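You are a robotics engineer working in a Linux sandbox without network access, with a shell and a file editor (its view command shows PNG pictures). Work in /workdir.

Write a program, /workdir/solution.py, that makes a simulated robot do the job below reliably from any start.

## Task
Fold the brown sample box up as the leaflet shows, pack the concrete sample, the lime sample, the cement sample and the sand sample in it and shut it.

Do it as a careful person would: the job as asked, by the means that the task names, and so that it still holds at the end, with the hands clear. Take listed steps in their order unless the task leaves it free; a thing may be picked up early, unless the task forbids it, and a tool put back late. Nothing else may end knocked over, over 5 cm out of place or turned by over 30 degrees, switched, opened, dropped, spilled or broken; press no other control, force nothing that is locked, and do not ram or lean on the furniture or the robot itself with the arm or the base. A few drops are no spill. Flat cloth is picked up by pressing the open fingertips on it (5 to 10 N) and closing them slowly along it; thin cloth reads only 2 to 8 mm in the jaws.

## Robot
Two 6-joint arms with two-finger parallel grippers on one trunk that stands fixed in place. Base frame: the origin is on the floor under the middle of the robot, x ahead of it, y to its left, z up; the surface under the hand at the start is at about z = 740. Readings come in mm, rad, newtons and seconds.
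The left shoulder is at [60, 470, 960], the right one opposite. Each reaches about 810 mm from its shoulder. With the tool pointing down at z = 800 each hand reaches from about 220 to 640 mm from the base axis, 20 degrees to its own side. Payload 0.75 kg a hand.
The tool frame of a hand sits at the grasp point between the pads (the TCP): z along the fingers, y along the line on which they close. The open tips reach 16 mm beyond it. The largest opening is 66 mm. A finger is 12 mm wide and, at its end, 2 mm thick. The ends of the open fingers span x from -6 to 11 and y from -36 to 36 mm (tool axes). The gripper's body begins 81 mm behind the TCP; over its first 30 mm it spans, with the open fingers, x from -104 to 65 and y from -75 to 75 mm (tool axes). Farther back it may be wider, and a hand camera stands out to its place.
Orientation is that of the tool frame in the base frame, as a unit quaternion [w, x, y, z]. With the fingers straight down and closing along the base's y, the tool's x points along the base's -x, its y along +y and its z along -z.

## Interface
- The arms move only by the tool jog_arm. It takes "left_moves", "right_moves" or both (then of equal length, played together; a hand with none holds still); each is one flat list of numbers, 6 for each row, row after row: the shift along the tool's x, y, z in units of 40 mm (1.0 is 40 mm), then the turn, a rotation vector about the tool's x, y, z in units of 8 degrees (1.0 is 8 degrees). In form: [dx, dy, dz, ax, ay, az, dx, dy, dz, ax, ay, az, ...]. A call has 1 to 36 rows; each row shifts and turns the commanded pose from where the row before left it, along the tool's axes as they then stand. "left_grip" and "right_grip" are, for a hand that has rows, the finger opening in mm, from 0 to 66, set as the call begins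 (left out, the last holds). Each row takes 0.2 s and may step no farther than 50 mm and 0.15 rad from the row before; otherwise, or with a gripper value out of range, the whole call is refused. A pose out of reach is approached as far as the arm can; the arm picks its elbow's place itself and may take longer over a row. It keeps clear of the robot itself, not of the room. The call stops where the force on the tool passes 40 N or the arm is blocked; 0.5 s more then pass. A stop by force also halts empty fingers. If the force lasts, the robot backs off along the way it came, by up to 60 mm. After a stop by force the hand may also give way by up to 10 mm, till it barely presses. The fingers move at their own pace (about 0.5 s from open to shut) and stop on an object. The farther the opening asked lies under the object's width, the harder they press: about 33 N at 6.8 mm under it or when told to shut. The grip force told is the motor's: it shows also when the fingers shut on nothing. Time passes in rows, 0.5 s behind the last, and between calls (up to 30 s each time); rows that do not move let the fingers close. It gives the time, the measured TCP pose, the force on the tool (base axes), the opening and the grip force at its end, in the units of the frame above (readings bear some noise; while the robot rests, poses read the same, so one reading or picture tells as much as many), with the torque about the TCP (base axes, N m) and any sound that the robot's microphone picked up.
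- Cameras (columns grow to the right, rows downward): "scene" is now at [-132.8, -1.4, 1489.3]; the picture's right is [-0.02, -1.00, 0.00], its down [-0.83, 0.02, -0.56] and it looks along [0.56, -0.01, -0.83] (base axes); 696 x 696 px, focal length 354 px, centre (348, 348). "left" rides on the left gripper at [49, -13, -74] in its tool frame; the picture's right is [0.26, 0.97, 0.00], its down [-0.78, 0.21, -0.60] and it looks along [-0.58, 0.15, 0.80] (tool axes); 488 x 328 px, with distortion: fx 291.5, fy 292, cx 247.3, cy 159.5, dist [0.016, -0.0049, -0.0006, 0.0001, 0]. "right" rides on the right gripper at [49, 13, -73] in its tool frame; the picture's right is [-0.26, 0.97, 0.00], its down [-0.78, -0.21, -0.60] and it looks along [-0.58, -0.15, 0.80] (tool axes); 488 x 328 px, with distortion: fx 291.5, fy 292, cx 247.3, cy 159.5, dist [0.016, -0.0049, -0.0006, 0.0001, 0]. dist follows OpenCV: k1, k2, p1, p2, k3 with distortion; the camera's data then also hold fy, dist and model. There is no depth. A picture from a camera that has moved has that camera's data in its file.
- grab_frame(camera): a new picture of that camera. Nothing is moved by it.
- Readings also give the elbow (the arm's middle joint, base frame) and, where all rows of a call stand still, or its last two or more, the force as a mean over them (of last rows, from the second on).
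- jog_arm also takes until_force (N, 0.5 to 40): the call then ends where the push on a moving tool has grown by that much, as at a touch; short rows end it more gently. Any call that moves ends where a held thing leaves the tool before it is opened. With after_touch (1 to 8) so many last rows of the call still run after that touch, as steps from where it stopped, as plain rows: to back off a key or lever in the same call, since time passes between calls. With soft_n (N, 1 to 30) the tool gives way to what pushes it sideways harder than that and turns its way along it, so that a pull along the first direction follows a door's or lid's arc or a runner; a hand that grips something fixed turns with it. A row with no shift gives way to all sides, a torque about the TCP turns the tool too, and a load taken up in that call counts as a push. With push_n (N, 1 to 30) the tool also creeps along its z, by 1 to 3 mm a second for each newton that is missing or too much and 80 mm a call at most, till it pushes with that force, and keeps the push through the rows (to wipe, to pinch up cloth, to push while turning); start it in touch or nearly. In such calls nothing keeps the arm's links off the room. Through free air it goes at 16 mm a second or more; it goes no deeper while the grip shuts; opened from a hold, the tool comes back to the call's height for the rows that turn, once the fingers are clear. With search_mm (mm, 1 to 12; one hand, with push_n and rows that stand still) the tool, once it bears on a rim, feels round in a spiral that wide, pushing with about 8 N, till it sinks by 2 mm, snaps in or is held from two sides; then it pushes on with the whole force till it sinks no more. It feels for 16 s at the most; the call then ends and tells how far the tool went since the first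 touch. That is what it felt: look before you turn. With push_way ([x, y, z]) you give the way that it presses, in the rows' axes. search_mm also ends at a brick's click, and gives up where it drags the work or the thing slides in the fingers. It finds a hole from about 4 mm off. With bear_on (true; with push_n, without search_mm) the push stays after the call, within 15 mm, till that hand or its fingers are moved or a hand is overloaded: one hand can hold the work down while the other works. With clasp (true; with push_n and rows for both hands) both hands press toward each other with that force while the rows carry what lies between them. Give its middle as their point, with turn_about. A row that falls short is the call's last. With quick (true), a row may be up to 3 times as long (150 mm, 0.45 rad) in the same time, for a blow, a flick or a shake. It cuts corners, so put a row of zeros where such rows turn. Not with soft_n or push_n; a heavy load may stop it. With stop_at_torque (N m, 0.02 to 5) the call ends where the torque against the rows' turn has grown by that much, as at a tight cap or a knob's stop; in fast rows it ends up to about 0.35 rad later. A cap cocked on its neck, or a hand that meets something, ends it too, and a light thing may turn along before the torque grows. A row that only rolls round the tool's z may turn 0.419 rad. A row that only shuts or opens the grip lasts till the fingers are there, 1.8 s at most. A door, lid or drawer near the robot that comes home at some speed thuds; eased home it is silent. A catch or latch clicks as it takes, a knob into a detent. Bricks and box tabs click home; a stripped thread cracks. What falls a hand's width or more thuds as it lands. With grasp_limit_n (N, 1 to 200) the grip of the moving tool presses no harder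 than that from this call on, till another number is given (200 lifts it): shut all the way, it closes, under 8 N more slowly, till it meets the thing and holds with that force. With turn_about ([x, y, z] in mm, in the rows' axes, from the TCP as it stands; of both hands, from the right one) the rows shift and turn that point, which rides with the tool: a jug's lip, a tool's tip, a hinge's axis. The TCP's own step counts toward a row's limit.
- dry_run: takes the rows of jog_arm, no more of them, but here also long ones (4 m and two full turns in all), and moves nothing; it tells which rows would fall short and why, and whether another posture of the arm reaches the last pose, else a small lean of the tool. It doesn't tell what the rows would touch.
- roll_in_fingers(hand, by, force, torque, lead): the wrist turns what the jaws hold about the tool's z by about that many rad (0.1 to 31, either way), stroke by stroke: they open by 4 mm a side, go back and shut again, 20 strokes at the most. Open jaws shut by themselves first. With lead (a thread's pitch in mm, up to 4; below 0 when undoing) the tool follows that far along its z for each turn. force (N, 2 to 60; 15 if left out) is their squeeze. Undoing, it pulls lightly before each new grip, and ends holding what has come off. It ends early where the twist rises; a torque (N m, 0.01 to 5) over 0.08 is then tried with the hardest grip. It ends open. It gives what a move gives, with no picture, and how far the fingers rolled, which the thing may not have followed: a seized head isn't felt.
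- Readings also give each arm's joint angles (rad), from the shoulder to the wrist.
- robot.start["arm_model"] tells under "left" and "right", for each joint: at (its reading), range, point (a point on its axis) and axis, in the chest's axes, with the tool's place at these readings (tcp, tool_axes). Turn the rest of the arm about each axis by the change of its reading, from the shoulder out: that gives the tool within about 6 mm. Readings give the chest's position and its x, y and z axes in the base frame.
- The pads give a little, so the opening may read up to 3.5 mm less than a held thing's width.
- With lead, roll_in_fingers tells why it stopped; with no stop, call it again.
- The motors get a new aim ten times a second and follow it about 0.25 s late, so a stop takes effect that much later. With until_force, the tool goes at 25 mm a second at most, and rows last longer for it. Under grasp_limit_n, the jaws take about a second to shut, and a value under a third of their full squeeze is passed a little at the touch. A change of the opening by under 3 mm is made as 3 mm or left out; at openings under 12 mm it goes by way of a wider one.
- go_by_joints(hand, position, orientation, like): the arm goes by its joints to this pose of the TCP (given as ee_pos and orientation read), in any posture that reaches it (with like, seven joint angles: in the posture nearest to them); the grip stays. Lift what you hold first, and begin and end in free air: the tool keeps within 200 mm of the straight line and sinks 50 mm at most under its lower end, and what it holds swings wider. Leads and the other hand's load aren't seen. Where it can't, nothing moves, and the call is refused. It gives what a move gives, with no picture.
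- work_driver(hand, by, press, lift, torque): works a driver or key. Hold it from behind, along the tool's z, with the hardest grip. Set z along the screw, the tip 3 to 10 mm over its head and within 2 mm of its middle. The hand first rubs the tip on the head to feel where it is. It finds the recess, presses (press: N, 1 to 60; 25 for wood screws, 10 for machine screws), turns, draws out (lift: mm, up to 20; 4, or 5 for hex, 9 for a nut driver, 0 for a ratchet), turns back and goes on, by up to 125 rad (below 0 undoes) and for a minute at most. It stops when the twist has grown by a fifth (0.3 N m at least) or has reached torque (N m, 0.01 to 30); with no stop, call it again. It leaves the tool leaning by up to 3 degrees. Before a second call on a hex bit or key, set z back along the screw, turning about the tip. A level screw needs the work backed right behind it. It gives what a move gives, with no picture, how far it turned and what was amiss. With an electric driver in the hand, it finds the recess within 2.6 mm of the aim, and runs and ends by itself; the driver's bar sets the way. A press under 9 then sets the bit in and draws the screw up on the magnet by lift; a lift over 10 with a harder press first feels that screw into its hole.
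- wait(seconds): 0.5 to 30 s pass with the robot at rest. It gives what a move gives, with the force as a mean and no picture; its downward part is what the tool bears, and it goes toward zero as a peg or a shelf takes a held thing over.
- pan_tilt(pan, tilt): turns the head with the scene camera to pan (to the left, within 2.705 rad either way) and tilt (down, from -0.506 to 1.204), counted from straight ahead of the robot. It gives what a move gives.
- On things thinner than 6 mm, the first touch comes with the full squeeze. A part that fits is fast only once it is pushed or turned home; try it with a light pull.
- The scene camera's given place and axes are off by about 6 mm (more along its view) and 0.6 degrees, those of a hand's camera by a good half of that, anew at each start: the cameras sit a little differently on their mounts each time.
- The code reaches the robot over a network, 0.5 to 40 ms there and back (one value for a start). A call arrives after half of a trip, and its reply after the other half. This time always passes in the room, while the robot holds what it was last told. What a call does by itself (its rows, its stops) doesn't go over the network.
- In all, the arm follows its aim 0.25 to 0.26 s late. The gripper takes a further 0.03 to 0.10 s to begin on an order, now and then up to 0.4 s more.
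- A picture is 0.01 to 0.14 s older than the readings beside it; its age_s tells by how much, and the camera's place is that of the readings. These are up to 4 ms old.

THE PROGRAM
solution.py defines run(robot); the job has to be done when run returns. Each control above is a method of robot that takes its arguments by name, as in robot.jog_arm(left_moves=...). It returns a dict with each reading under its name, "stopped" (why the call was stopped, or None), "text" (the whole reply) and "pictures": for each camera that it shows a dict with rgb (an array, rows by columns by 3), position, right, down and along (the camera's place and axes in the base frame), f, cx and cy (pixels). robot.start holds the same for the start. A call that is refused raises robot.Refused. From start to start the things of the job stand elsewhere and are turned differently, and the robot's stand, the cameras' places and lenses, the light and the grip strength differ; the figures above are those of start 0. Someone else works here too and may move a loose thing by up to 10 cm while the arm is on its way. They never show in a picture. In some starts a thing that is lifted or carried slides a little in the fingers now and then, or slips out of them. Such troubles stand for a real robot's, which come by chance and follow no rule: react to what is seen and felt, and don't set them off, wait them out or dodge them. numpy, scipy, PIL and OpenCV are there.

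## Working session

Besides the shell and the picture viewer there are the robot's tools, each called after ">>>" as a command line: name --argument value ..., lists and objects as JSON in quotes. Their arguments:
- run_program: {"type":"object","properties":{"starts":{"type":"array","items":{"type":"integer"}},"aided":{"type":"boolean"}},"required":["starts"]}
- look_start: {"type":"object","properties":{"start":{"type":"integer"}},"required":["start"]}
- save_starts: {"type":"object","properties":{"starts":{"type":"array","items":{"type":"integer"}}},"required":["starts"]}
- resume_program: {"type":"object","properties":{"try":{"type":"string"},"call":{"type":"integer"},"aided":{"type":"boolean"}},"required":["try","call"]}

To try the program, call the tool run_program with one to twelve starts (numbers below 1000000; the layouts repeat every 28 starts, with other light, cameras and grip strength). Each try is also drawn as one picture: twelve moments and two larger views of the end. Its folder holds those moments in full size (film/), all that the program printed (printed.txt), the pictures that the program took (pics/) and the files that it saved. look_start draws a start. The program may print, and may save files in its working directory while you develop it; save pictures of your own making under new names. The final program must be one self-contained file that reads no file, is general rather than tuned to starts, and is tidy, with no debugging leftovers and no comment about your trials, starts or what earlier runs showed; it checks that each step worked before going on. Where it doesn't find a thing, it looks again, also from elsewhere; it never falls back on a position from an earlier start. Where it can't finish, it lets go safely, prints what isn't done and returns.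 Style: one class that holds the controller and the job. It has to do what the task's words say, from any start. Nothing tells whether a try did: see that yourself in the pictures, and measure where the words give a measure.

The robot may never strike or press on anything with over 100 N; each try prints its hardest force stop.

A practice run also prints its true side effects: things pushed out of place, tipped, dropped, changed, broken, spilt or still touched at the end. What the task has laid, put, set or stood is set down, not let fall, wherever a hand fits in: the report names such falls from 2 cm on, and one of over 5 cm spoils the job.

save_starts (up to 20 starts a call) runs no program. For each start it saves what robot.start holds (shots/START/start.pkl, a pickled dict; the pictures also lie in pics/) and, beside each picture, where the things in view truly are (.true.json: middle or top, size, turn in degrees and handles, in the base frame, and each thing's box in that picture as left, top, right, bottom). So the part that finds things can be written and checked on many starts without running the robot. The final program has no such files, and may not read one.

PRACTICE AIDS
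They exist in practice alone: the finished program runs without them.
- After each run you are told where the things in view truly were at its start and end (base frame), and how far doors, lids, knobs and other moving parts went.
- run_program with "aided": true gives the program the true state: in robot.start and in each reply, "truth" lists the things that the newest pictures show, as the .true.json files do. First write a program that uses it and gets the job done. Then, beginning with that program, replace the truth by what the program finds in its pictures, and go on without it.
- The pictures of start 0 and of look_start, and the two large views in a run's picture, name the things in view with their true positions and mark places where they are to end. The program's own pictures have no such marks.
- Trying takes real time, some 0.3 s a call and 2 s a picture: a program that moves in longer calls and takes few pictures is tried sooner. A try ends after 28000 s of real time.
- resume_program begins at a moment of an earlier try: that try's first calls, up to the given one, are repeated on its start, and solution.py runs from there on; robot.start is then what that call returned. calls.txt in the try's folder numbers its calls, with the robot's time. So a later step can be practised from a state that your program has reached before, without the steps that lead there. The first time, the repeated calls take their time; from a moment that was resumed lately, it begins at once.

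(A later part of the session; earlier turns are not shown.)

```bash
cd /workdir && wc -l src/*.py && cat src/g_fold.py
```

```text
  245 src/a_head.py
  276 src/b_ctrl.py
  149 src/c_sight.py
  169 src/d_find.py
  233 src/e_tools.py
  162 src/f_carry.py
  368 src/g_fold.py
  156 src/h_shut.py
   89 src/x_run.py
 1847 total
    # ---------------------------------------------------------------- folding

    @staticmethod
    def hinge_of(name):
        """The middle of a flat panel's hinge, and the way out from it."""
        _, (u, v), way, _ = PANELS[name]
        return np.array([u, 183 if name[0] == 'wing' else v, 0.]), np.array([*way, 0.])

    def inspect_panel(self, hand, name, upright=False):
        """A picture along a panel's hinge: a flat one to show how far it has risen, or, of an upright
        panel, one from a little inside, so that its edge stands against the table."""
        hinge, outwards = self.hinge_of(name)
        way = self.own_side(hand) - .4 * outwards * U * upright
        u, v, _ = hinge + self.own_side(hand) * (25 if upright else 55)
        return self.inspect(hand, u, v, way, 56 if upright else 40)

    def panel_finger(self, hand, name):
        """Gives the maker of aims for an open finger outside a panel: so far out from the panel's
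        hinge and so high, pulling inwards and lifting with these forces."""
        hinge, outwards = self.hinge_of(name)
        towards = np.cross(UP, outwards)
        towards *= np.sign(towards @ self.box_axes().T @ (SHOULDER[hand] - self.at(*hinge)))

        def finger(lean, tilt, out, z, pull=0., lift=0., more_tilt=0.):
            axes = leaning(towards, lean, outwards, tilt + more_tilt)
            offset = (2.5 + min(5.5, .55 * lean), OPEN / 2 * np.sign(axes[:, 1] @ outwards), 16)
            return self.aim(hinge + outwards * out + UP * z, axes, offset, UP * lift - outwards * pull)

        for tilt in (12, 9, 6, 3):
            lean = self.least_lean(hand, lambda lean: [finger(lean, tilt, out, 0) for out in (54, -30)])
            if self.joints_for(hand, finger(lean, tilt, 62, 0)) is not None:
                break
        return partial(finger, lean, tilt)

    @staticmethod
    def crease_load(angle, lever):
        """The force that it takes to bend a crease to this angle."""
        return (1.2 * angle + 18) / lever

    def swing_edge(self, hand, name, width, last, push):
        """Press a finger against a panel's edge, and take that along by friction up to an angle."""
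        finger, outwards = self.panel_finger(hand, name), self.hinge_of(name)[1]
        rest = np.clip(self.folds.get(name, 0), 0, last)
        overlap = min(width * cos_sin(rest)[1], 13)
        push *= np.interp(overlap, (2, 6, 11), (1, .5, .25))
        # The front wall's bent top overhangs: there the finger starts farther out and keeps off the table.
        ahead, low, down = (50, 2, 0) if name == 'front wall' and width < 50 else (6, -1, -2 * (overlap < 5))

        def on_edge(angle, load):
            c, s = cos_sin(angle)
            return finger(c * width - overlap / 5, s * width - overlap + low, c * push + s * load, c * load - s * push)

        out, z = width * cos_sin(rest) + [0, low - overlap]
        self.come_down(hand, finger(out + ahead, z + 12 - low), OPEN)
        self.move({hand: [finger(out + 6, z), finger(out + 6, z, 0, 2 * down)]}, step=6)
        self.move({hand: on_edge(rest, down), **self.braced(outwards * max(push - 3.5, 2))}, step=2, force_step=2)
        self.move({hand: [on_edge(angle, 1.25 * self.crease_load(angle, width))
                          for angle in [*np.arange(rest + 5, last - 2, 5), last]]}, step=3.5)
        return finger

    def raise_panel(self, hand, name, width, angles, dwell, push=6.5, most=np.inf):
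        """Lift a panel by its edge until it stays high enough for a finger to get under it. Then bend it
        over through these angles, but no farther once it pushes back with `most`, and keep it there for
        `dwell` seconds, so that it springs back to the angle wanted."""
        radius = width - 13

        def under(angle, share=1):
            (c, s), load = cos_sin(angle), share * self.crease_load(angle, radius)
            return finger(radius * c + 2 * s, radius * s - 2 * c + 1.5, load * s, load * c,
                          np.interp(angle, (60, 140), (0, 12)))

        for more in (0, 1, 2, 3, 4):
            if self.folds.get(name, 0) >= 14:
                break
            finger = self.swing_edge(hand, name, width, 50 if self.folds.get(name, 0) > 5 else 45, push + more)
            away = (width + 40, 20) if name == 'front wall' else (width + 8, width + 4)
            self.move({hand: finger(*away), **self.braced(ZERO)}, step=6)
            self.folds[name] = 15
            self.measure([self.inspect_panel(hand, name), self.look('scene')], name)
        if self.folds[name] < 10:
            raise RuntimeError('the finger slips off the edge of the card')
        finger = self.swing_edge(hand, name, width, 65, push)
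        for top in angles:
            self.lead(hand, [under(top)])
            if top > 130 and -unit(under(top)[3]) @ self.reading[hand + '_contact_force'] > most:
                break
        if top > 160:
            self.move({hand: finger(-radius, 5, 2, -12, 12)}, step=4)
        for part in range(0, dwell, 30):
            self.wait(min(dwell - part, 30))
        self.trim[hand] = np.zeros(6)
        self.move({hand: [under(angle, 0) for angle in np.arange(top - 15, 59, -15)]
                   + [finger(width * .7 + 8, radius), finger(width * .7 + 8, 90)], **self.braced(ZERO)}, step=12)

    def check_fold(self, hand, name, least):
        self.locate_box(scene := self.clear_view())
        self.measure([scene, self.inspect_panel(hand, name, True)], name)
        if self.folds[name] < least:
            raise RuntimeError('the card has sprung back too far')

    def fold_side(self, far):
        """Raise the near (-1) or the far (1) side."""
        s = -far * self.near_side()
        name, = self.folding = [('side', s)]
        self.bring_box(far * 135.5)
        self.hold_down(self.lid_hand, -50 * s, 10, 38)
        self.raise_panel(self.front_hand, name, 44, (75, 90, 105, 118, 128, 134, 137, 140, 143, 146), 60, most=9)
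        self.folds[name] = 83
        self.check_fold(self.front_hand, name, 78)

    def fold_ear(self, hand, name):
        """Swing an ear of a side in with the open fingers, then pinch it against the side to crease it."""
        along, outwards, gap = self.own_side(hand), U * name[1], 22 if hand == self.front_hand else 15

        def finger(out, ahead, width, tilt=0, z=12, lean=None):
            axes = leaning(along, leaned if lean is None else lean, outwards, tilt)
            return self.aim(outwards * (91.5 + out) + along * (68.2 + ahead) + UP * z, axes,
                            (2.5, width / 2 * np.sign(axes[:, 1] @ outwards), 16))

        def swung(angle, radius, width, tilt=0):
            c, s = cos_sin(angle)
            return finger(2 * c - radius * s, radius * c + 7 * s, width, tilt)

        leaned = self.least_lean(hand, lambda lean: [finger(22, 44, OPEN, 8, lean=lean), finger(-25, -30, -OPEN, lean=lean),
                                                     finger(4, -30, 15, lean=lean)], 22)
        if self.folds[name] < 32:
            back = max(-self.folds[name], 0)
            self.come_down(hand, finger(24 + .7 * back, 44 - .3 * back, OPEN, 8), OPEN)
            self.move({hand: [swung(angle, 43, OPEN, 8) for angle in range(-20 * int(back / 20), 81, 20)]}, step=8)
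            self.move({hand: [finger(-42, 64, 46, 4), finger(-2, 64, -46), finger(-2, 36, -46)]}, {hand: 46}, step=20)
        else:
            self.come_down(hand, finger(4, 36, -46), 46)
        self.move({hand: [swung(angle, 38, -OPEN) for angle in (25, 45, 65, 80, 100, 120, 135)]}, {hand: OPEN}, step=8)
        self.move({hand: finger(3 - gap, -27, -gap)}, {hand: gap}, step=12)
        self.wait(3)
        self.move({hand: finger(-30, -24, -56)}, {hand: 56}, step=12)
        self.move({hand: [finger(-38, 12, -56), finger(-38, 20, -56, z=90)]}, step=20)
        self.folds[name] = 85

    def fold_ears(self, hand):
        """Fold the two ears on this hand's end of the box."""
        self.folding = []
        self.bring_box()
        if hand == self.front_hand:
            self.hold_down(self.lid_hand, 0, 100, 38, 12)
        else:
            self.hold_down(self.front_hand, 0, -50, 40, 12)
        for s in (1, -1):
            name, tries = ('front ear' if hand == self.front_hand else 'back ear', s), 3
            while self.see_ear(hand, name) < 60:
                if not tries:
                    raise RuntimeError('an ear has sprung back')
                self.fold_ear(hand, name)
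                tries -= 1

    def see_ear(self, hand, name):
        """Find an ear's angle. It stands in front of other card, so it is told by its dark cut edge."""
        way = self.own_side(hand) - .45 * name[1] * U
        view = self.inspect(hand, 72 * name[1], 92 * way[1], way)
        self.track([view], [('side', name[1])])
        dark = cv2.morphologyEx(view['rgb'][..., 1], cv2.MORPH_BLACKHAT, np.ones((7, 7)))
        dark = cv2.GaussianBlur(np.minimum(dark, .2), (0, 0), 1.5)
        top = (RIM_PANEL == list(PANELS).index(name)) & (abs(RIM[:, 0]) > 124)

        def darkness(angle):
            points = on_panels(panel_frames(self.box, {**self.folds, name: angle}), RIM_PANEL[top], RIM[top, :3])
            return np.nan_to_num(sample(dark, project(view, points))).mean()

        angles = np.arange(-44, 121, 4)
        wrong = self.disagreement([view], [(self.box, {**self.folds, name: angle}) for angle in angles])
        self.folds[name] = angles[np.argmax([darkness(angle) for angle in angles] - wrong / 1e4)]
        return self.folds[name]

    def front_edge(self):
        """The place (v, z) of the inner wall's edge."""
        angles = np.cumsum([self.folds.get(name, 0) for name in FRONT])
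        out, z = cos_sin(angles) @ FRONT_WIDTHS
        return -71.6 - out, z

    def lift_end(self, hand, length, tilt, top, push):
        """Lift all the flat panels on a hand's end of the box by their edge, up to the angle `top`,
        so that they stay a little off the table."""
        def finger(out, z, *forces):
            return self.finger(hand, outwards[1] * (71.7 + out), z, OPEN, tilt, *forces)

        def on_edge(angle, push, lift):
            c, s = cos_sin(angle)
            return finger(c * (length - angle / 12), s * length - 1, c * push + s * lift, c * lift - s * push)

        outwards = self.own_side(hand)
        self.come_down(hand, finger(length + 6, 12), OPEN)
        self.move({hand: [finger(length + 6, -1, 0, lift) for lift in (0, -3)]}, step=6)
        self.move({hand: on_edge(0, push, -2), **self.braced(outwards * push / 2)}, step=2, force_step=2)
        self.move({hand: [on_edge(angle, push, 1) for angle in top * np.linspace(.15, 1, 10) ** 1.7]}, step=7)
        self.move({hand: [on_edge(.7 * top, push, 0), on_edge(.4 * top, push / 2, 0), finger(length + 13, 50)],
                   **self.braced(ZERO)}, step=12)

    def straddle(self, pairs, *forces):
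        """Lead the front hand's outer and inner fingertip through these pairs of places (v, z)."""
        hand = self.front_hand
        for outer, inner in pairs:
            across = np.subtract(inner, outer)
            aim = self.finger(hand, *np.add(inner, outer) / 2, 0, np.degrees(np.arctan2(*across[::-1])), *forces)
            self.make_up(hand)
            self.move({hand: aim}, {hand: np.hypot(*across)}, step=4, rows=2)
        self.trim[hand] = np.zeros(6)

    def crease_wall_top(self):
        """Press the front wall down with the inner finger while the outer one keeps the wall's top up.
        Of the two creases that lie close together there, this breaks the right one."""
        v, z = self.front_edge()
        self.folds['front wall'] = slope = np.degrees(np.arctan2(z, -71.6 - v))
        self.swing_edge(self.front_hand, 'front wall', np.hypot(z, v + 71.6), max(slope + 8, 55), 6)
        self.straddle((((-123, 40), (-70, 51)), ((-123, 22), (-86, 29)), ((-122, 14), (-93, 19)), ((-121, 9), (-98, 12)),
                       ((-119, 5), (-102, 5)), ((-117, 6), (-105, 4)), ((-115, 7), (-106, 4))), 0, -1)
        self.wait(3)
        self.straddle((((-135, 12), (-100, 12)), ((-155, 40), (-100, 40)), ((-155, 85), (-100, 85))))
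        self.folds.update({'front wall': 8, 'wall top': 45})

    def roll_front(self):
        """Roll the inner wall over the ears with the inner finger while the outer one keeps the front
        wall upright, then pinch the double wall."""
        hand, finger = self.front_hand, partial(self.finger, self.front_hand)
        self.come_down(hand, finger(min(self.front_edge()[0] - 14, -112), 63, -52, 52), 52)
        self.move({hand: [finger(v, z, -52, 52, push) for v, z, push in
                          ((-95, 63, 0), (-80, 63, 1), (-66, 62, 1.5), (-55, 61, 2.5))]}, step=5)
        self.straddle((((-78, 22), (-48, 62)), ((-77, 23), (-45, 61)), ((-76, 22), (-41, 54)), ((-76, 18), (-39, 45)),
                       ((-76, 15), (-38, 36)), ((-75, 12), (-39, 27)), ((-74, 9), (-41, 16)), ((-73, 7), (-44, 7))), 2, -1)
        for width in (25, 21, 17, 13, 9):
            self.move({hand: finger(width / 2 - 73, 11 - width / 6, 0, 0)}, {hand: width}, step=4, rows=2)
        if self.reading[hand + '_width'] > 24:
            raise RuntimeError('the inner wall has not rolled in')
        self.pinch_front()

    def pinch_front(self):
        """Pinch the double wall and rock the hand, which draws the inner wall's tabs down into their slots."""
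        hand, pinch = self.front_hand, partial(self.finger, self.front_hand, -68.5, 11, 0)
        for _ in range(5):
            self.move({hand: pinch(8)}, {hand: 15 if self.reading[hand + '_width'] < 11 else 0}, rows=3)
            self.move({hand: [pinch(8), pinch(-2)]}, {hand: 0}, rows=4)
            if self.clicks >= 2:
                break
        for limit in (15, 8, 4):
            self.move({hand: pinch(0)}, {hand: 0}, rows=4, grasp_limit_n=limit)
        self.move({hand: pinch(0)}, {hand: self.reading[hand + '_width'] + 15}, rows=3, grasp_limit_n=200)
        self.move({hand: self.above(pinch(0), 80)}, step=15)

    def choose_shape(self, views, names, shapes):
        """Find the angles of the named folds, starting from those shapes that agree best with the views.
        Returns how well the views confirm them."""
        options, fits = [(self.box, self.folds | dict(zip(names, angles))) for angles in shapes], []
        for i in self.disagreement(views, options).argsort()[:3]:
            self.box, self.folds = options[i]
            share = self.track(views, names)
            fits.append((share, self.box, self.folds))
        merit = [fit[0] for fit in fits] / (self.disagreement(views, [fit[1:] for fit in fits]) + 1)
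        share, self.box, self.folds = fits[merit.argmax()]
        return share

    def see_front(self):
        """Find how far the front wall has got. It stays upright only once the inner wall is rolled in."""
        views = [self.inspect(self.front_hand, 0, -100), self.look('scene')]
        if 'inner wall' not in self.folds:
            self.choose_shape(views, FRONT[:2], ((0, 0), (0, 25), (0, 48), (25, 0), (25, 48), (44, 0), (44, 48)))
            return
        self.choose_shape(views, FRONT, ((44, 48, 0), (50, 48, 28), (50, 52, 60), (90, 90, 90)))
        if self.folds['front wall'] > 72:
            self.folds.update(dict.fromkeys(FRONT, 90))
            self.track(views)

    def click_front(self):
        """Press the top of the double wall, then over each of its tabs, until both have clicked into the floor."""
        hand = self.front_hand

        def press(u, z, force=0):
            return self.aim((u, -65, z), leaning(-V, -4), TIP, -UP * force)

        self.locate_box(self.clear_view())
        for u in (0, 40, -40):
            self.come_down(hand, press(u, 58), 40)
            self.move({hand: press(u, 47)}, step=5)
            for force in (5, 10, 15, 20):
                self.move({hand: press(u, 46, force)}, rows=2)
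            self.move({hand: [press(u, 47), press(u, 90)]})
            if self.clicks >= 2:
                return

    def fold_front(self):
        """Raise the front wall, roll its top and the inner wall over the ears, and click the tabs home."""
        self.folding = FRONT
        self.bring_box()
        self.hold_down(self.lid_hand, 0, 55, 44)
        for push in (5, 6, 7, 8):
            if self.front_edge()[1] < 8 and 'inner wall' not in self.folds:
                self.lift_end(self.front_hand, 91.1, 30, 48, push)
                self.see_front()
        if self.front_edge()[1] >= 8 and self.folds['wall top'] < 42 and 'inner wall' not in self.folds:
            self.crease_wall_top()
            self.see_front()
        if self.folds['wall top'] < 38 and 'inner wall' not in self.folds:
            raise RuntimeError('the top of the front wall is not creased')
        if self.folds['front wall'] < 35:
            self.raise_panel(self.front_hand, 'front wall', 45, (78, 78), 1)
            self.see_front()
            if self.folds['front wall'] < 25:
                raise RuntimeError('the front wall has not come up')
        if self.folds.setdefault('inner wall', 0) != 90:
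            self.roll_front()
            self.folds.update(dict.fromkeys(FRONT, 90))
        elif self.clicks < 2:
            self.come_down(self.front_hand, self.finger(self.front_hand, -66, 11, 0, 0), 34)
            self.pinch_front()
        self.click_front()
        self.see_front()
        if self.folds['inner wall'] != 90 or self.clicks < 2:
            raise RuntimeError('the tabs of the inner wall are not home')

    def fold_wing(self, far):
        """Raise the lid's near (-1) or far (1) wing."""
        s = -far * self.near_side()
        name, = self.folding = [('wing', s)]
        self.bring_box(far * 123.5)
        self.hold_down(self.front_hand, -35 * s, 166, 44)
        self.raise_panel(self.lid_hand, name, 36.5, (*range(75, 151, 15), 168, 168), 2, 8.5)
        self.folds[name] = 90
        self.check_fold(self.lid_hand, name, 88)

    def hold_floor(self):
        self.bear_down(self.front_hand, self.finger(self.front_hand, -10, CARD, 0, 20, 0, -15))

    def see_flap(self):
        """Find the flap's angle, and those of the creases that it hangs on."""
        views = [self.inspect(self.lid_hand, 0, 230), self.look('scene')]
        self.choose_shape(views, BACK + ['flap'], np.array([*np.ndindex(4, 3, 5)]) * (8, 8, 20))

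    def bend_flap(self):
        """Pinch the flap by its faces, and turn it over about its crease."""
        hand, (v, z) = self.lid_hand, self.lid_end()
        slope = self.folds['back wall'] + self.folds['lid']
        first = min(90 - slope - self.folds['flap'], 52)

        def pinch(tilt, v=v, z=max(z, 22)):
            return self.backed(self.finger(hand, v, z, 0, tilt), 9)

        self.come_down(hand, self.backed(pinch(first), 50), OPEN)
        self.move({hand: pinch(first)}, step=10)
        self.move({hand: pinch(first)}, {hand: 0}, rows=5)
        self.move({hand: [pinch(tilt, 246, 14) for tilt in np.linspace(first - 10, -20, 6)]}, step=8)
        self.lead(hand, [pinch(-25, 246, 14)] * 2)
        self.wait(10)
        self.trim[hand] = np.zeros(6)
        self.move({hand: pinch(32 - slope)}, step=8)
        self.move({hand: [self.aimed[hand], self.backed(self.aimed[hand], 55)]}, {hand: 30}, step=12, rows=2)

    def fold_flap(self):
        """The flap is too stiff to be lifted by its edge alone: lift the lid, and take it from there."""
        self.folding = BACK + ['flap']
        self.bring_box()
        self.hold_floor()
        for push in (4, 5, 6, 7):
            if self.lid_end()[1] < 12 and self.folds.get('flap', 0) < 15:
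                self.lift_end(self.lid_hand, 210.3, 15, 35, push)
                self.see_flap()
        if self.folds['flap'] < 45:
            self.bend_flap()
            self.see_flap()
        if self.folds['flap'] < 45:
            raise RuntimeError('the flap has not come up')
```

```bash
cd /workdir && cat src/a_head.py src/b_ctrl.py
```

```text
"""Fold the brown sample box as its leaflet shows, pack the four samples in it and shut it.

Lengths are in mm and forces in N; angles of the job are in degrees, those of the joints in rad.
The box frame has its origin on the table under the middle of the box's floor: v points to the
lid, u along the front wall and z up.
"""
import re
from contextlib import suppress
from functools import partial

import cv2
import numpy as np
from scipy import ndimage
from scipy.optimize import least_squares
from scipy.spatial.transform import Rotation

U, V, UP = np.eye(3)
ZERO = np.zeros(3)
TABLE = 740.0

# The arms: geometry, and how the soft joints answer to a load.
HANDS = ('left', 'right')
SIDE = {'left': 1, 'right': -1}
SHOULDER = {'left': np.array([60., 470., 960.]), 'right': np.array([60., -470., 960.])}
UPPER_ARM, FOREARM, WRIST_TO_TCP = np.array([59.55, 0., 300.]), 300.0, 199.8
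JOINT_LOW = np.array([-3.054, -1.815, 0.035, -3.054, -1.833, -3.054])
JOINT_HIGH = np.array([3.054, 1.222, 3.107, 3.054, 2.199, 3.054])
JOINT_STIFFNESS = np.array([43, 265, 227, 10.4, 37, 10.4])
JOINT_LAG = np.array([1.5, 11.5, 8, 4, 5, 4]) * 1e-3
JOINT_SAG = np.array([0, -2, 0, 0, -1.5, 0]) * 1e-3
REACH = 585.0
PLATFORM_EDGE, PLATFORM_TOP = 175.0, 833.0
TIP = np.array([2.5, 0., 16.])
OPEN = 66.0

# How far the readings may be off: six joint zeros, the arm's foot, a camera's place and turn.
ARM_SPREAD = np.array([.015, .008, .008, .045, .025, .045, 4, 4, 2])
CAMERA_SPREAD = {'left': np.array([2.5, 2.5, 3, .007, .007, .007]),
                 'right': np.array([2.5, 2.5, 3, .007, .007, .007]),
                 'scene': np.array([6, 6, 10, .011, .011, .011])}

CARD = 2.9


def blank_panels():
    """The blank's panels: name -> (parent, point on the hinge, way out from it, convex outlines)."""
    def band(near, far, half_near, half_far):
        return [(-half_near, near), (half_near, near), (half_far, far), (-half_far, far)]

    tabs = [[(s * 35, -162.7), (s * 70, -162.7), (s * 69, -165), (s * 36, -165)] for s in (1, -1)]
    panels = {
        'floor': (None, (0, 0), (0, 1), [band(-71.6, 71.7, 92, 92)]),
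        'front wall': ('floor', (0, -71.6), (0, -1), [band(-71.6, -114.5, 92.5, 92.5)]),
        'wall top': ('front wall', (0, -114.5), (0, -1), [band(-114.5, -121.2, 89.5, 89.5)]),
        'inner wall': ('wall top', (0, -121.2), (0, -1), [band(-121.2, -162.7, 89.5, 87), *tabs]),
        'back wall': ('floor', (0, 71.7), (0, 1), [band(71.7, 114.8, 92.3, 92.3)]),
        'lid': ('back wall', (0, 114.8), (0, 1), [band(114.8, 247.8, 87.5, 87.5)]),
        'flap': ('lid', (0, 247.8), (0, 1), [band(247.8, 282, 82.5, 71.7)])}
    for s in (1, -1):
        for name, parent, hinge, way, outline in (
                ('side', 'floor', (91.5, 0), (1, 0),
                 [(91.5, -68.2), (135.5, -68.2), (135.5, 68.2), (91.5, 68.2)]),
                ('back ear', ('side', s), (0, 68.2), (0, 1),
                 [(95.3, 68.2), (134, 68.2), (134, 100), (124, 117.3), (95.3, 117.3)]),
                ('front ear', ('side', s), (0, -68.2), (0, -1),
                 [(95.3, -68.2), (134.5, -68.2), (134.5, -104), (123, -124), (95.3, -124)]),
                ('wing', 'lid', (87, 0), (1, 0),
                 [(87, 239), (123.5, 227.3), (123.5, 157.7), (113, 139), (98, 124), (87, 120.7)])):
            mirror = np.array([s, 1])
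            panels[name, s] = (parent, hinge * mirror, way * mirror, [outline * mirror])
    return panels


def slab_faces(outline):
    """Outward normals and offsets of the faces of a piece of card with this convex outline."""
    corners = np.array(outline, float)
    edges = np.roll(corners, -1, 0) - corners
    normals = np.c_[edges[:, 1], -edges[:, 0]] / np.hypot(*edges.T)[:, None]
    normals *= np.sign(((corners - corners.mean(0)) * normals).sum(1))[:, None]
    return (np.vstack([np.c_[normals, np.zeros(len(corners))], UP, -UP]),
            np.r_[(corners * normals).sum(1), CARD, 0])


def rim_points(outlines):
    """Points along the upper and lower edges of a panel, and the way of the edge at each."""
    rows = []
    for outline in outlines:
        corners = np.array(outline, float)
        for a, b in zip(corners, np.roll(corners, -1, 0)):
            length = np.linalg.norm(b - a)
            for t in np.linspace(3, length - 3, int(length // 5)) if length > 9 else []:
                rows += [[*(a + (b - a) * t / length), z, *(b - a) / length, 0] for z in (0, CARD)]
    return np.array(rows)


PANELS = blank_panels()
FRONT = ['front wall', 'wall top', 'inner wall']
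FRONT_WIDTHS = (43, 6.7, 41.4)
BACK = ['back wall', 'lid']
SLABS = [(i, *slab_faces(o)) for i, panel in enumerate(PANELS.values()) for o in panel[3]]
RIM = np.vstack([rim_points(panel[3]) for panel in PANELS.values()])
RIM_PANEL = np.concatenate([[i] * len(rim_points(p[3])) for i, p in enumerate(PANELS.values())])


def unit(vector):
    return np.asarray(vector, float) / np.linalg.norm(vector)


def spin(vector):
    """The rotation matrix of a rotation vector."""
    return cv2.Rodrigues(np.array(vector, float))[0]


def turn(axis, degrees):
    return spin(unit(axis) * np.radians(degrees))


def turn_between(start, end):
    """The rotation vector, in the start's axes, that leads from one orientation to another."""
    return Rotation.from_matrix(start.T @ end).as_rotvec()


def cos_sin(degrees):
    return np.array([np.cos(np.radians(degrees)), np.sin(np.radians(degrees))])


def wrap(degrees):
    return (degrees + 180) % 360 - 180


def leaning(towards, lean, outwards=None, tilt=0):
    """Tool axes that point down with the camera on the side of `towards`; the hand's top leans
    that way by `lean` and then towards `outwards`, along which the fingers close, by `tilt`."""
    axes = turn(np.cross(UP, towards), lean) @ np.column_stack([towards, np.cross(towards, UP), -UP])
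    return turn(np.cross(UP, outwards), tilt) @ axes if tilt else axes


def arm_links(hand, q):
    """The TCP's place and axes at these joint angles, and each joint's point and axis."""
    shoulder = SHOULDER[hand]
    waist = spin(UP * q[0])
    elbow = shoulder + waist @ spin(V * q[1]) @ UPPER_ARM
    forearm = waist @ spin(V * (q[1] + q[2]))
    wrist = elbow + forearm[:, 2] * FOREARM
    rolled = forearm @ spin(UP * q[3])
    axes = rolled @ spin(V * q[4]) @ spin(UP * q[5])
    points = np.array([shoulder, shoulder, elbow, wrist, wrist, wrist])
    joint_axes = np.array([UP, waist[:, 1], waist[:, 1], forearm[:, 2], rolled[:, 1], axes[:, 2]])
    return wrist + axes[:, 2] * WRIST_TO_TCP, axes, points, joint_axes


def arm_joints(hand, tcp, axes):
    """The joint angles for a pose of the TCP, or None if it is out of reach."""
    wrist = tcp - WRIST_TO_TCP * axes[:, 2] - SHOULDER[hand]
    upper, crank = np.linalg.norm(UPPER_ARM), np.arctan2(UPPER_ARM[0], UPPER_ARM[2])
    cosine = (wrist @ wrist - upper ** 2 - FOREARM ** 2) / (2 * upper * FOREARM)
    if abs(cosine) > 1:
        return None
    bend = np.arccos(cosine)
    waist = np.arctan2(wrist[1], wrist[0])
    pitch = (np.arctan2(np.hypot(*wrist[:2]), wrist[2]) - crank
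             - np.arctan2(FOREARM * np.sin(bend), upper + FOREARM * cosine))
    m = (spin(UP * waist) @ spin(V * (pitch + bend + crank))).T @ axes
    return np.array([waist, pitch, bend + crank, np.arctan2(m[1, 2], m[0, 2]),
                     np.arccos(np.clip(m[2, 2], -1, 1)), np.arctan2(m[2, 1], -m[2, 0])])


def panel_frames(pose, folds):
    """For a box at pose (x, y, yaw) with these fold angles: each panel's turn and shift, which
    lead from the flat blank's coordinates to the base frame."""
    frames = {None: (turn(UP, pose[2]), np.array([pose[0], pose[1], TABLE]))}
    for name, (parent, hinge, way, _) in PANELS.items():
        axes, origin = frames[parent]
        if folds.get(name):
            fold, point = turn([way[1], -way[0], 0], folds[name]), np.array([*hinge, CARD / 2])
            axes, origin = axes @ fold, origin + axes @ (point - fold @ point)
        frames[name] = axes, origin
    return tuple(np.array([frames[name][k] for name in PANELS]) for k in (0, 1))


def on_panels(frames, panels, points):
    """Where points of the flat blank, each on its panel, lie in the base frame."""
    return np.einsum('nij,nj->ni', frames[0][panels], points) + frames[1][panels]


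def project(view, points):
    """The pixels at which a view shows these points; far outside for those behind it."""
    seen = (points - view['eye']) @ view['axes']
    return seen[..., :2] / np.maximum(seen[..., 2:], 1) * view['focal'] + view['centre']


def rays(view, pixels):
    flat = (pixels - view['centre']) / view['focal']
    return np.concatenate([flat, np.ones_like(flat[..., :1])], -1) @ view['axes'].T


def on_level(view, pixels, height):
    """The points at this height over the table that a view shows at these pixels."""
    ways = rays(view, np.asarray(pixels, float))
    return view['eye'] + ways * (TABLE + height - view['eye'][2]) / np.minimum(ways[..., 2:], -1e-6)


def shows_card(view, frames, pixels):
    """Whether the box, folded as the frames say, covers each of these pixels."""
    ways, covered = rays(view, pixels), np.zeros(len(pixels), bool)
    for panel, normals, offsets in SLABS:
        normals = normals @ frames[0][panel].T
        room = offsets - normals @ (view['eye'] - frames[1][panel])
        rate = normals @ ways.T + 1e-12
        depth = room[:, None] / rate
        covered |= np.where(rate < 0, depth, 0).max(0) < np.where(rate > 0, depth, np.inf).min(0)
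    return covered


def sample(image, pixels):
    """An image's values at these pixels; NaN outside of it."""
    grid = np.clip(pixels, -9, 9999).astype(np.float32).reshape(-1, pixels.shape[-2], 2)
    values = cv2.remap(image, grid, None, cv2.INTER_LINEAR, borderMode=cv2.BORDER_CONSTANT,
                       borderValue=(np.nan,) * 3)
    return values.reshape(pixels.shape[:-1] + image.shape[2:])


def contrast(image, inside, outside):
    """At each place of an image: its mean under one mask less its mean under another."""
    weights = inside / inside.sum() - outside / max(outside.sum(), 1)
    return cv2.matchTemplate(np.float32(np.nan_to_num(image)), np.float32(weights), cv2.TM_CCORR)


def table_grid(xs, ys, height=0):
    x, y = np.meshgrid(xs, ys, indexing='ij')
    return np.stack([x, y, np.full(x.shape, TABLE + height)], -1)


LEAFLET_SLOPE = 0.5

JAR_RADIUS, JAR_HEIGHT, JAR_LID = 23.5, 32.0, 13.0
BLOCK = np.array([70., 40., 28.])
CARRY_HEIGHT = 62
CONCRETE = 'concrete sample'
# The jars are told apart by their lids: how much of each lid's colour a pixel has.
LID_COLOURS = {
    'lime sample': lambda red, green, blue: np.log(red / green) / .65 - .25,
    'cement sample': lambda red, green, blue: np.log(green / np.maximum(red, blue)) / .35,
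    'sand sample': lambda red, green, blue: np.log(np.minimum(green, red) / blue) / .5 - .45}
SAMPLES = (CONCRETE, *LID_COLOURS)


def corner_cloud(low, high):
    """Points over the surface of a block."""
    ticks = [np.linspace(a, b, int(np.ceil((b - a) / 12)) + 1) for a, b in zip(low, high)]
    grid = np.stack(np.meshgrid(*ticks, indexing='ij'), -1).reshape(-1, 3)
    return grid[((grid == low) | (grid == high)).any(1)]


# The gripper's rail, wrist, camera and spare mount, in tool axes.
HAND_BODY = {hand: np.vstack([corner_cloud(*block) for block in (
    ((-22, -75, -111), (28, 75, -81)), ((-25, -32, -200), (25, 32, -111)),
    ((28, -13 * s - 18, -111), (66, -13 * s + 18, -68)), ((-108, -23, -140), (-25, 23, -92)))])
    for hand, s in SIDE.items()}
# The room that a carried sample takes up around the aimed point.
LOAD = corner_cloud((-36, -36, -19), (36, 36, 13))


def finger_cloud(width):
    """Points on the tapering fingers at this opening, in tool axes."""
    back = np.arange(0, 98, 8.)
    swell = np.minimum(back, 73) * .34
    return np.vstack([np.c_[2.5 + x * (5.5 + swell), y * (width / 2 + (2 + swell) * outer), 16 - back]
                      for x in (-1, 0, 1) for y in (-1, 1) for outer in (0, 1)])


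class BoxPacker:
    """The controller of the two arms, the sight, and the job."""

    def __init__(self, robot):
        self.robot = robot
        self.reading = robot.start
        self.clicks = 0
        self.in_step = True
        self.arm_error = {hand: np.zeros(9) for hand in HANDS}
        self.camera_error = {camera: np.zeros(6) for camera in CAMERA_SPREAD}
        self.table_colour = {}
        self.mount = {}
        self.commanded, self.aimed, self.joints, self.lag, self.trim = {}, {}, {}, {}, {}
        for hand in HANDS:
            tcp, axes = self.read_pose(hand)
            picture = robot.start['pictures'][hand]
            self.mount[hand] = (axes.T @ (picture['position'] - tcp), axes.T @ self.axes_of(picture))
            self.take_command(hand, tcp, axes)
        self.box = np.zeros(3)
        self.folds = {}
        self.folding = []
        self.front_hand, self.lid_hand = HANDS
        self.holding_down = self.in_hand = None
        self.samples, self.to_pack = {}, SAMPLES
        self.leaflet = None
        self.table_edge = 0.0

    # ---------------------------------------------------------------- the arms

    def read_pose(self, hand):
        w, x, y, z = self.reading[hand + '_orientation']
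        return np.array(self.reading[hand + '_ee_pos'], float), Rotation.from_quat([x, y, z, w]).as_matrix()

    def read_joints(self, hand):
        angles, s = self.reading[hand + '_joint angles'], -SIDE[hand]
        return np.array([s * angles[0], angles[1], angles[3], s * angles[4], angles[5], s * angles[6]])

    def true_pose(self, hand, q=None, error=None):
        """Where the TCP truly is at these readings of the joints."""
        error = self.arm_error[hand] if error is None else error
        tcp, axes = arm_links(hand, (self.read_joints(hand) if q is None else q) + error[:6])[:2]
        return tcp + error[6:], axes

    def take_command(self, hand, tcp, axes):
        """Note the pose that the robot now holds as its command for this hand."""
        self.commanded[hand] = tcp, axes
        self.joints[hand] = self.read_joints(hand)
        self.aimed[hand] = (*self.true_pose(hand), ZERO, ZERO)
        self.lag[hand], self.trim[hand] = np.zeros(6), np.zeros(6)

    def joints_for(self, hand, aim):
        """The readings at which the hand meets an aim: (point, tool axes, that point in the tool
        frame, force to exert there). None if the arm cannot get there."""
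        point, axes, offset, _ = aim
        q = arm_joints(hand, point - axes @ offset - self.arm_error[hand][6:], axes)
        if q is None:
            return None
        q = q - self.arm_error[hand][:6]
        return q if (q > JOINT_LOW).all() and (q < JOINT_HIGH).all() else None

    def stretch(self, hand, aim):
        """How far the wrist is from the shoulder at an aim."""
        point, axes, offset, _ = aim
        wrist = point - axes @ (offset + UP * WRIST_TO_TCP)
        return np.linalg.norm(wrist - self.arm_error[hand][6:] - SHOULDER[hand])

    def command_for(self, hand, aim):
        """The pose to command so that the soft joints come to rest at the aim, with its force."""
        q = self.joints_for(hand, aim)
        if q is None:
            raise RuntimeError(f'the {hand} hand cannot reach {aim[0].round()}')
        q = q + self.trim[hand]
        self.lag[hand] = np.clip(self.lag[hand] + 4 * (q - self.joints[hand]), -JOINT_LAG, JOINT_LAG)
        self.joints[hand] = q
        tcp, axes, points, joint_axes = arm_links(hand, q)
        torque = np.cross(joint_axes, tcp + axes @ aim[2] - points) @ aim[3] / 1000
        q = q + torque / JOINT_STIFFNESS + self.lag[hand] + JOINT_SAG
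        return arm_links(hand, np.clip(q, JOINT_LOW + .005, JOINT_HIGH - .005))[:2]

    def note(self, reply):
        self.reading = {**self.reading, **reply}
        self.clicks += sum(line.count('click') for line in reply['text'].split('\n') if 'heard' in line)

    def move(self, paths, grip=None, step=30, rows=1, force_step=3, **options):
        """Lead each hand through its aims, all in step, by at most `step` mm a row."""
        paths = {hand: path if isinstance(path, list) else [path] for hand, path in paths.items()}
        goals = []
        for leg in range(max(map(len, paths.values()))):
            count, legs = rows, {}
            for hand, path in paths.items():
                point, axes, offset, force = aim = path[min(leg, len(path) - 1)]
                point0, axes0, offset0, force0 = self.aimed[hand]
                point0, twist = point0 + axes0 @ (offset - offset0), turn_between(axes0, axes)
                legs[hand] = point0, point - point0, axes0, twist, offset, force0, force - force0
                self.aimed[hand] = aim
                count = max(count, np.linalg.norm(point - point0) / step, np.linalg.norm(twist) / .14,
                            np.linalg.norm(force - force0) / force_step)
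            for t in np.linspace(0, 1, int(np.ceil(count - 1e-6)) + 1)[1:]:
                goals.append({
                    hand: self.command_for(hand, (point + shift * t, axes @ spin(twist * t), offset, force + rise * t))
                    for hand, (point, shift, axes, twist, offset, force, rise) in legs.items()})
        options.update({hand + '_grip': float(width) for hand, width in (grip or {}).items()})
        self.jog(goals, options)

    def rows_to(self, goals):
        """The rows of one call that lead through the first of these goals (a pose for each hand),
        and the number of the row at which each is reached."""
        rows, ends = {hand: [] for hand in goals[0]}, [0]
        for goal in goals:
            legs = {hand: (tcp - self.commanded[hand][0], turn_between(self.commanded[hand][1], axes))
                    for hand, (tcp, axes) in goal.items()}
            count = 1 + int(max(max(np.linalg.norm(shift) / 49, np.linalg.norm(twist) / .148)
                                for shift, twist in legs.values()))
            if ends[-1] + count > 36:
                break
            for hand, (shift, twist) in legs.items():
                for i in range(count):
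                    axes = self.commanded[hand][1] @ spin(twist * i / count)
                    rows[hand] += (np.r_[axes.T @ shift / 40, np.degrees(twist) / 8] / count).tolist()
            ends.append(ends[-1] + count)
            self.commanded.update(goal)
        return {hand + '_moves': moves for hand, moves in rows.items()}, ends[1:]

    def jog(self, goals, options):
        """Command these goals, one a row. Card that springs from the fingers is no reason to give up."""
        repeats = 3
        while goals:
            moves, ends = self.rows_to(goals)
            self.note(self.robot.jog_arm(**moves, **options))
            if stop := self.reading['stopped']:
                self.in_step, repeats = False, repeats - 1
                if self.in_hand or 'left the tool' not in stop or not repeats:
                    for hand in HANDS:
                        self.take_command(hand, *self.read_pose(hand))
                    raise RuntimeError(stop)
                goals = [{**self.commanded, **goal} for goal in goals]
                self.commanded = {hand: self.read_pose(hand) for hand in HANDS}
                ends = [end for end in ends if end < int(re.search(r'\d+', stop).group())]
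            goals = goals[len(ends):]

    def make_up(self, hand):
        """From now on, add to the hand's commands most of what its readings differ from the aim."""
        miss = self.joints_for(hand, self.aimed[hand]) - self.read_joints(hand)
        self.trim[hand] = self.trim[hand] + .8 * miss * (abs(miss) > .0012)

    def settle(self, *hands):
        """In free air: bring the hands exactly to their aims."""
        for _ in range(2):
            for hand in hands:
                self.make_up(hand)
            self.move({hand: self.aimed[hand] for hand in hands})

    def lead(self, hand, aims, step=6):
        """Lead a hand through aims against a springy load, making up for its miss at each."""
        for aim in aims:
            self.make_up(hand)
            self.move({hand: aim}, step=step)

    def wait(self, seconds):
        self.note(self.robot.wait(seconds=seconds))

    @staticmethod
    def above(aim, height=110):
        """An aim lifted to this height if it is lower, and without its force."""
        point, axes, offset, _ = aim
        return np.array([*point[:2], max(point[2], TABLE + height)]), axes, offset, ZERO

    @staticmethod
    def backed(aim, distance, aside=0):
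        """An aim drawn back along the fingers, and shifted towards the camera's side."""
        return aim[0] + aim[1] @ [aside, 0, -distance], *aim[1:]

    def way_between(self, hand, start, end):
        """Aims along which the joints turn evenly from one aim to another, with no dip between."""
        ends = [self.joints_for(hand, aim) for aim in (start, end)]
        if ends[0] is None or ends[1] is None:
            raise RuntimeError(f'the {hand} hand cannot reach {end[0].round()}')
        way, low, change = [], (start[0] + start[1] @ (end[2] - start[2]))[2], abs(ends[1] - ends[0])
        count = max(change.max() / .12, np.linalg.norm(turn_between(start[1], end[1])) / .11, change[:3].max() / .07)
        for t in np.linspace(0, 1, int(count) + 2)[1:]:
            tcp, axes = self.true_pose(hand, ends[0] + (ends[1] - ends[0]) * t)
            way.append(self.above((tcp + axes @ end[2], axes, end[2], ZERO), low + (end[0][2] - low) * t - TABLE))
        return way

    def route(self, hand, aims, height):
        """The way from where the hand is to over these aims, at this height or as the box demands."""
        way = [self.above(self.aimed[hand], height)]
        for aim in aims:
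            way += self.way_between(hand, way[-1], self.above(aim, height))
        return list(map(self.above, way, ndimage.maximum_filter1d([self.clear_height(hand, aim) for aim in way], 3)))

    def travel(self, aims, grip=None, height=110):
        """Lift the hands and take them over their aims."""
        self.trim.update({hand: np.zeros(6) for hand in aims})
        self.move({hand: self.route(hand, [aim], height) for hand, aim in aims.items()}, grip, step=45)

    def clear_height(self, hand, aim):
        """The height to which an aim has to be lifted for the hand and its load to be over the box."""
        cloud = np.vstack([self.hand_cloud(hand, aim), aim[0] + LOAD * (self.in_hand == hand)])
        top = on_panels(panel_frames(self.box, self.folds), RIM_PANEL, RIM[:, :3])[:, 2].max()
        margin = 24 if top > TABLE + 100 else 12
        rises = np.arange(0, top + margin - cloud[:, 2].min(), 6)[::-1]
        return aim[0][2] - TABLE + next((rise + 8 for rise in rises if self.card_gap(cloud + rise * UP) < margin), 0)

    def park(self, *hands):
        """Take the hands to their own sides, out of the scene camera's way."""
        rests = {hand: (np.array([310., SIDE[hand] * 500, 975.]), leaning(-U, 0), TIP, ZERO) for hand in hands}
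        rests = {hand: aim for hand, aim in rests.items() if np.linalg.norm(aim[0] - self.aimed[hand][0]) > 40}
        if rests:
            self.travel(rests)
        if len(hands) == 2 and not self.in_step:
            self.get_in_step()

    def get_in_step(self):
        """A stop leaves the robot's command unknown by some millimetres: set it outright."""
        for hand in HANDS:
            tcp, axes = self.read_pose(hand)
            self.note(self.robot.go_by_joints(
                hand=hand, position=tcp.tolist(), like=self.reading[hand + '_joint angles'],
                orientation=np.roll(Rotation.from_matrix(axes).as_quat(), 1).tolist()))
            self.commanded[hand] = tcp, axes
        self.in_step = True

    @staticmethod
    def hand_cloud(hand, aim, width=OPEN):
        """Points over the hand's body and its fingers at an aim."""
        point, axes, offset, _ = aim
        return point + (np.vstack([HAND_BODY[hand], finger_cloud(width)]) - offset) @ axes.T

    def clearance(self, hand, aim, width=OPEN):
        """The room that the hand has at an aim from the table, the platform and the leaflet."""
        cloud = self.hand_cloud(hand, aim, width)
        platform = np.hypot(np.maximum(cloud[:, 0] - PLATFORM_EDGE, 0),
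                            np.maximum(cloud[:, 2] - PLATFORM_TOP, 0))
        table = cloud[:len(HAND_BODY[hand]), 2].min() - TABLE + 15
        return min(table, platform.min(), self.leaflet_gap(cloud).min())

    def card_gap(self, points):
        """How far these points keep from the box's card."""
        turns, shifts = panel_frames(self.box, self.folds)
        return min(((points - shifts[i]) @ (turns[i] @ normals.T) - offsets).max(1).min() for i, normals, offsets in SLABS)

    def leaflet_gap(self, points):
        """How far points are in front of the leaflet or beside it."""
        middle, along, half = self.leaflet
        away = points - middle
        ahead = away @ np.cross(UP, along) + LEAFLET_SLOPE * away[:, 2]
        beside = np.maximum(abs(away @ along) - half, 0)
        return np.hypot(np.maximum(ahead, 0), beside)
```

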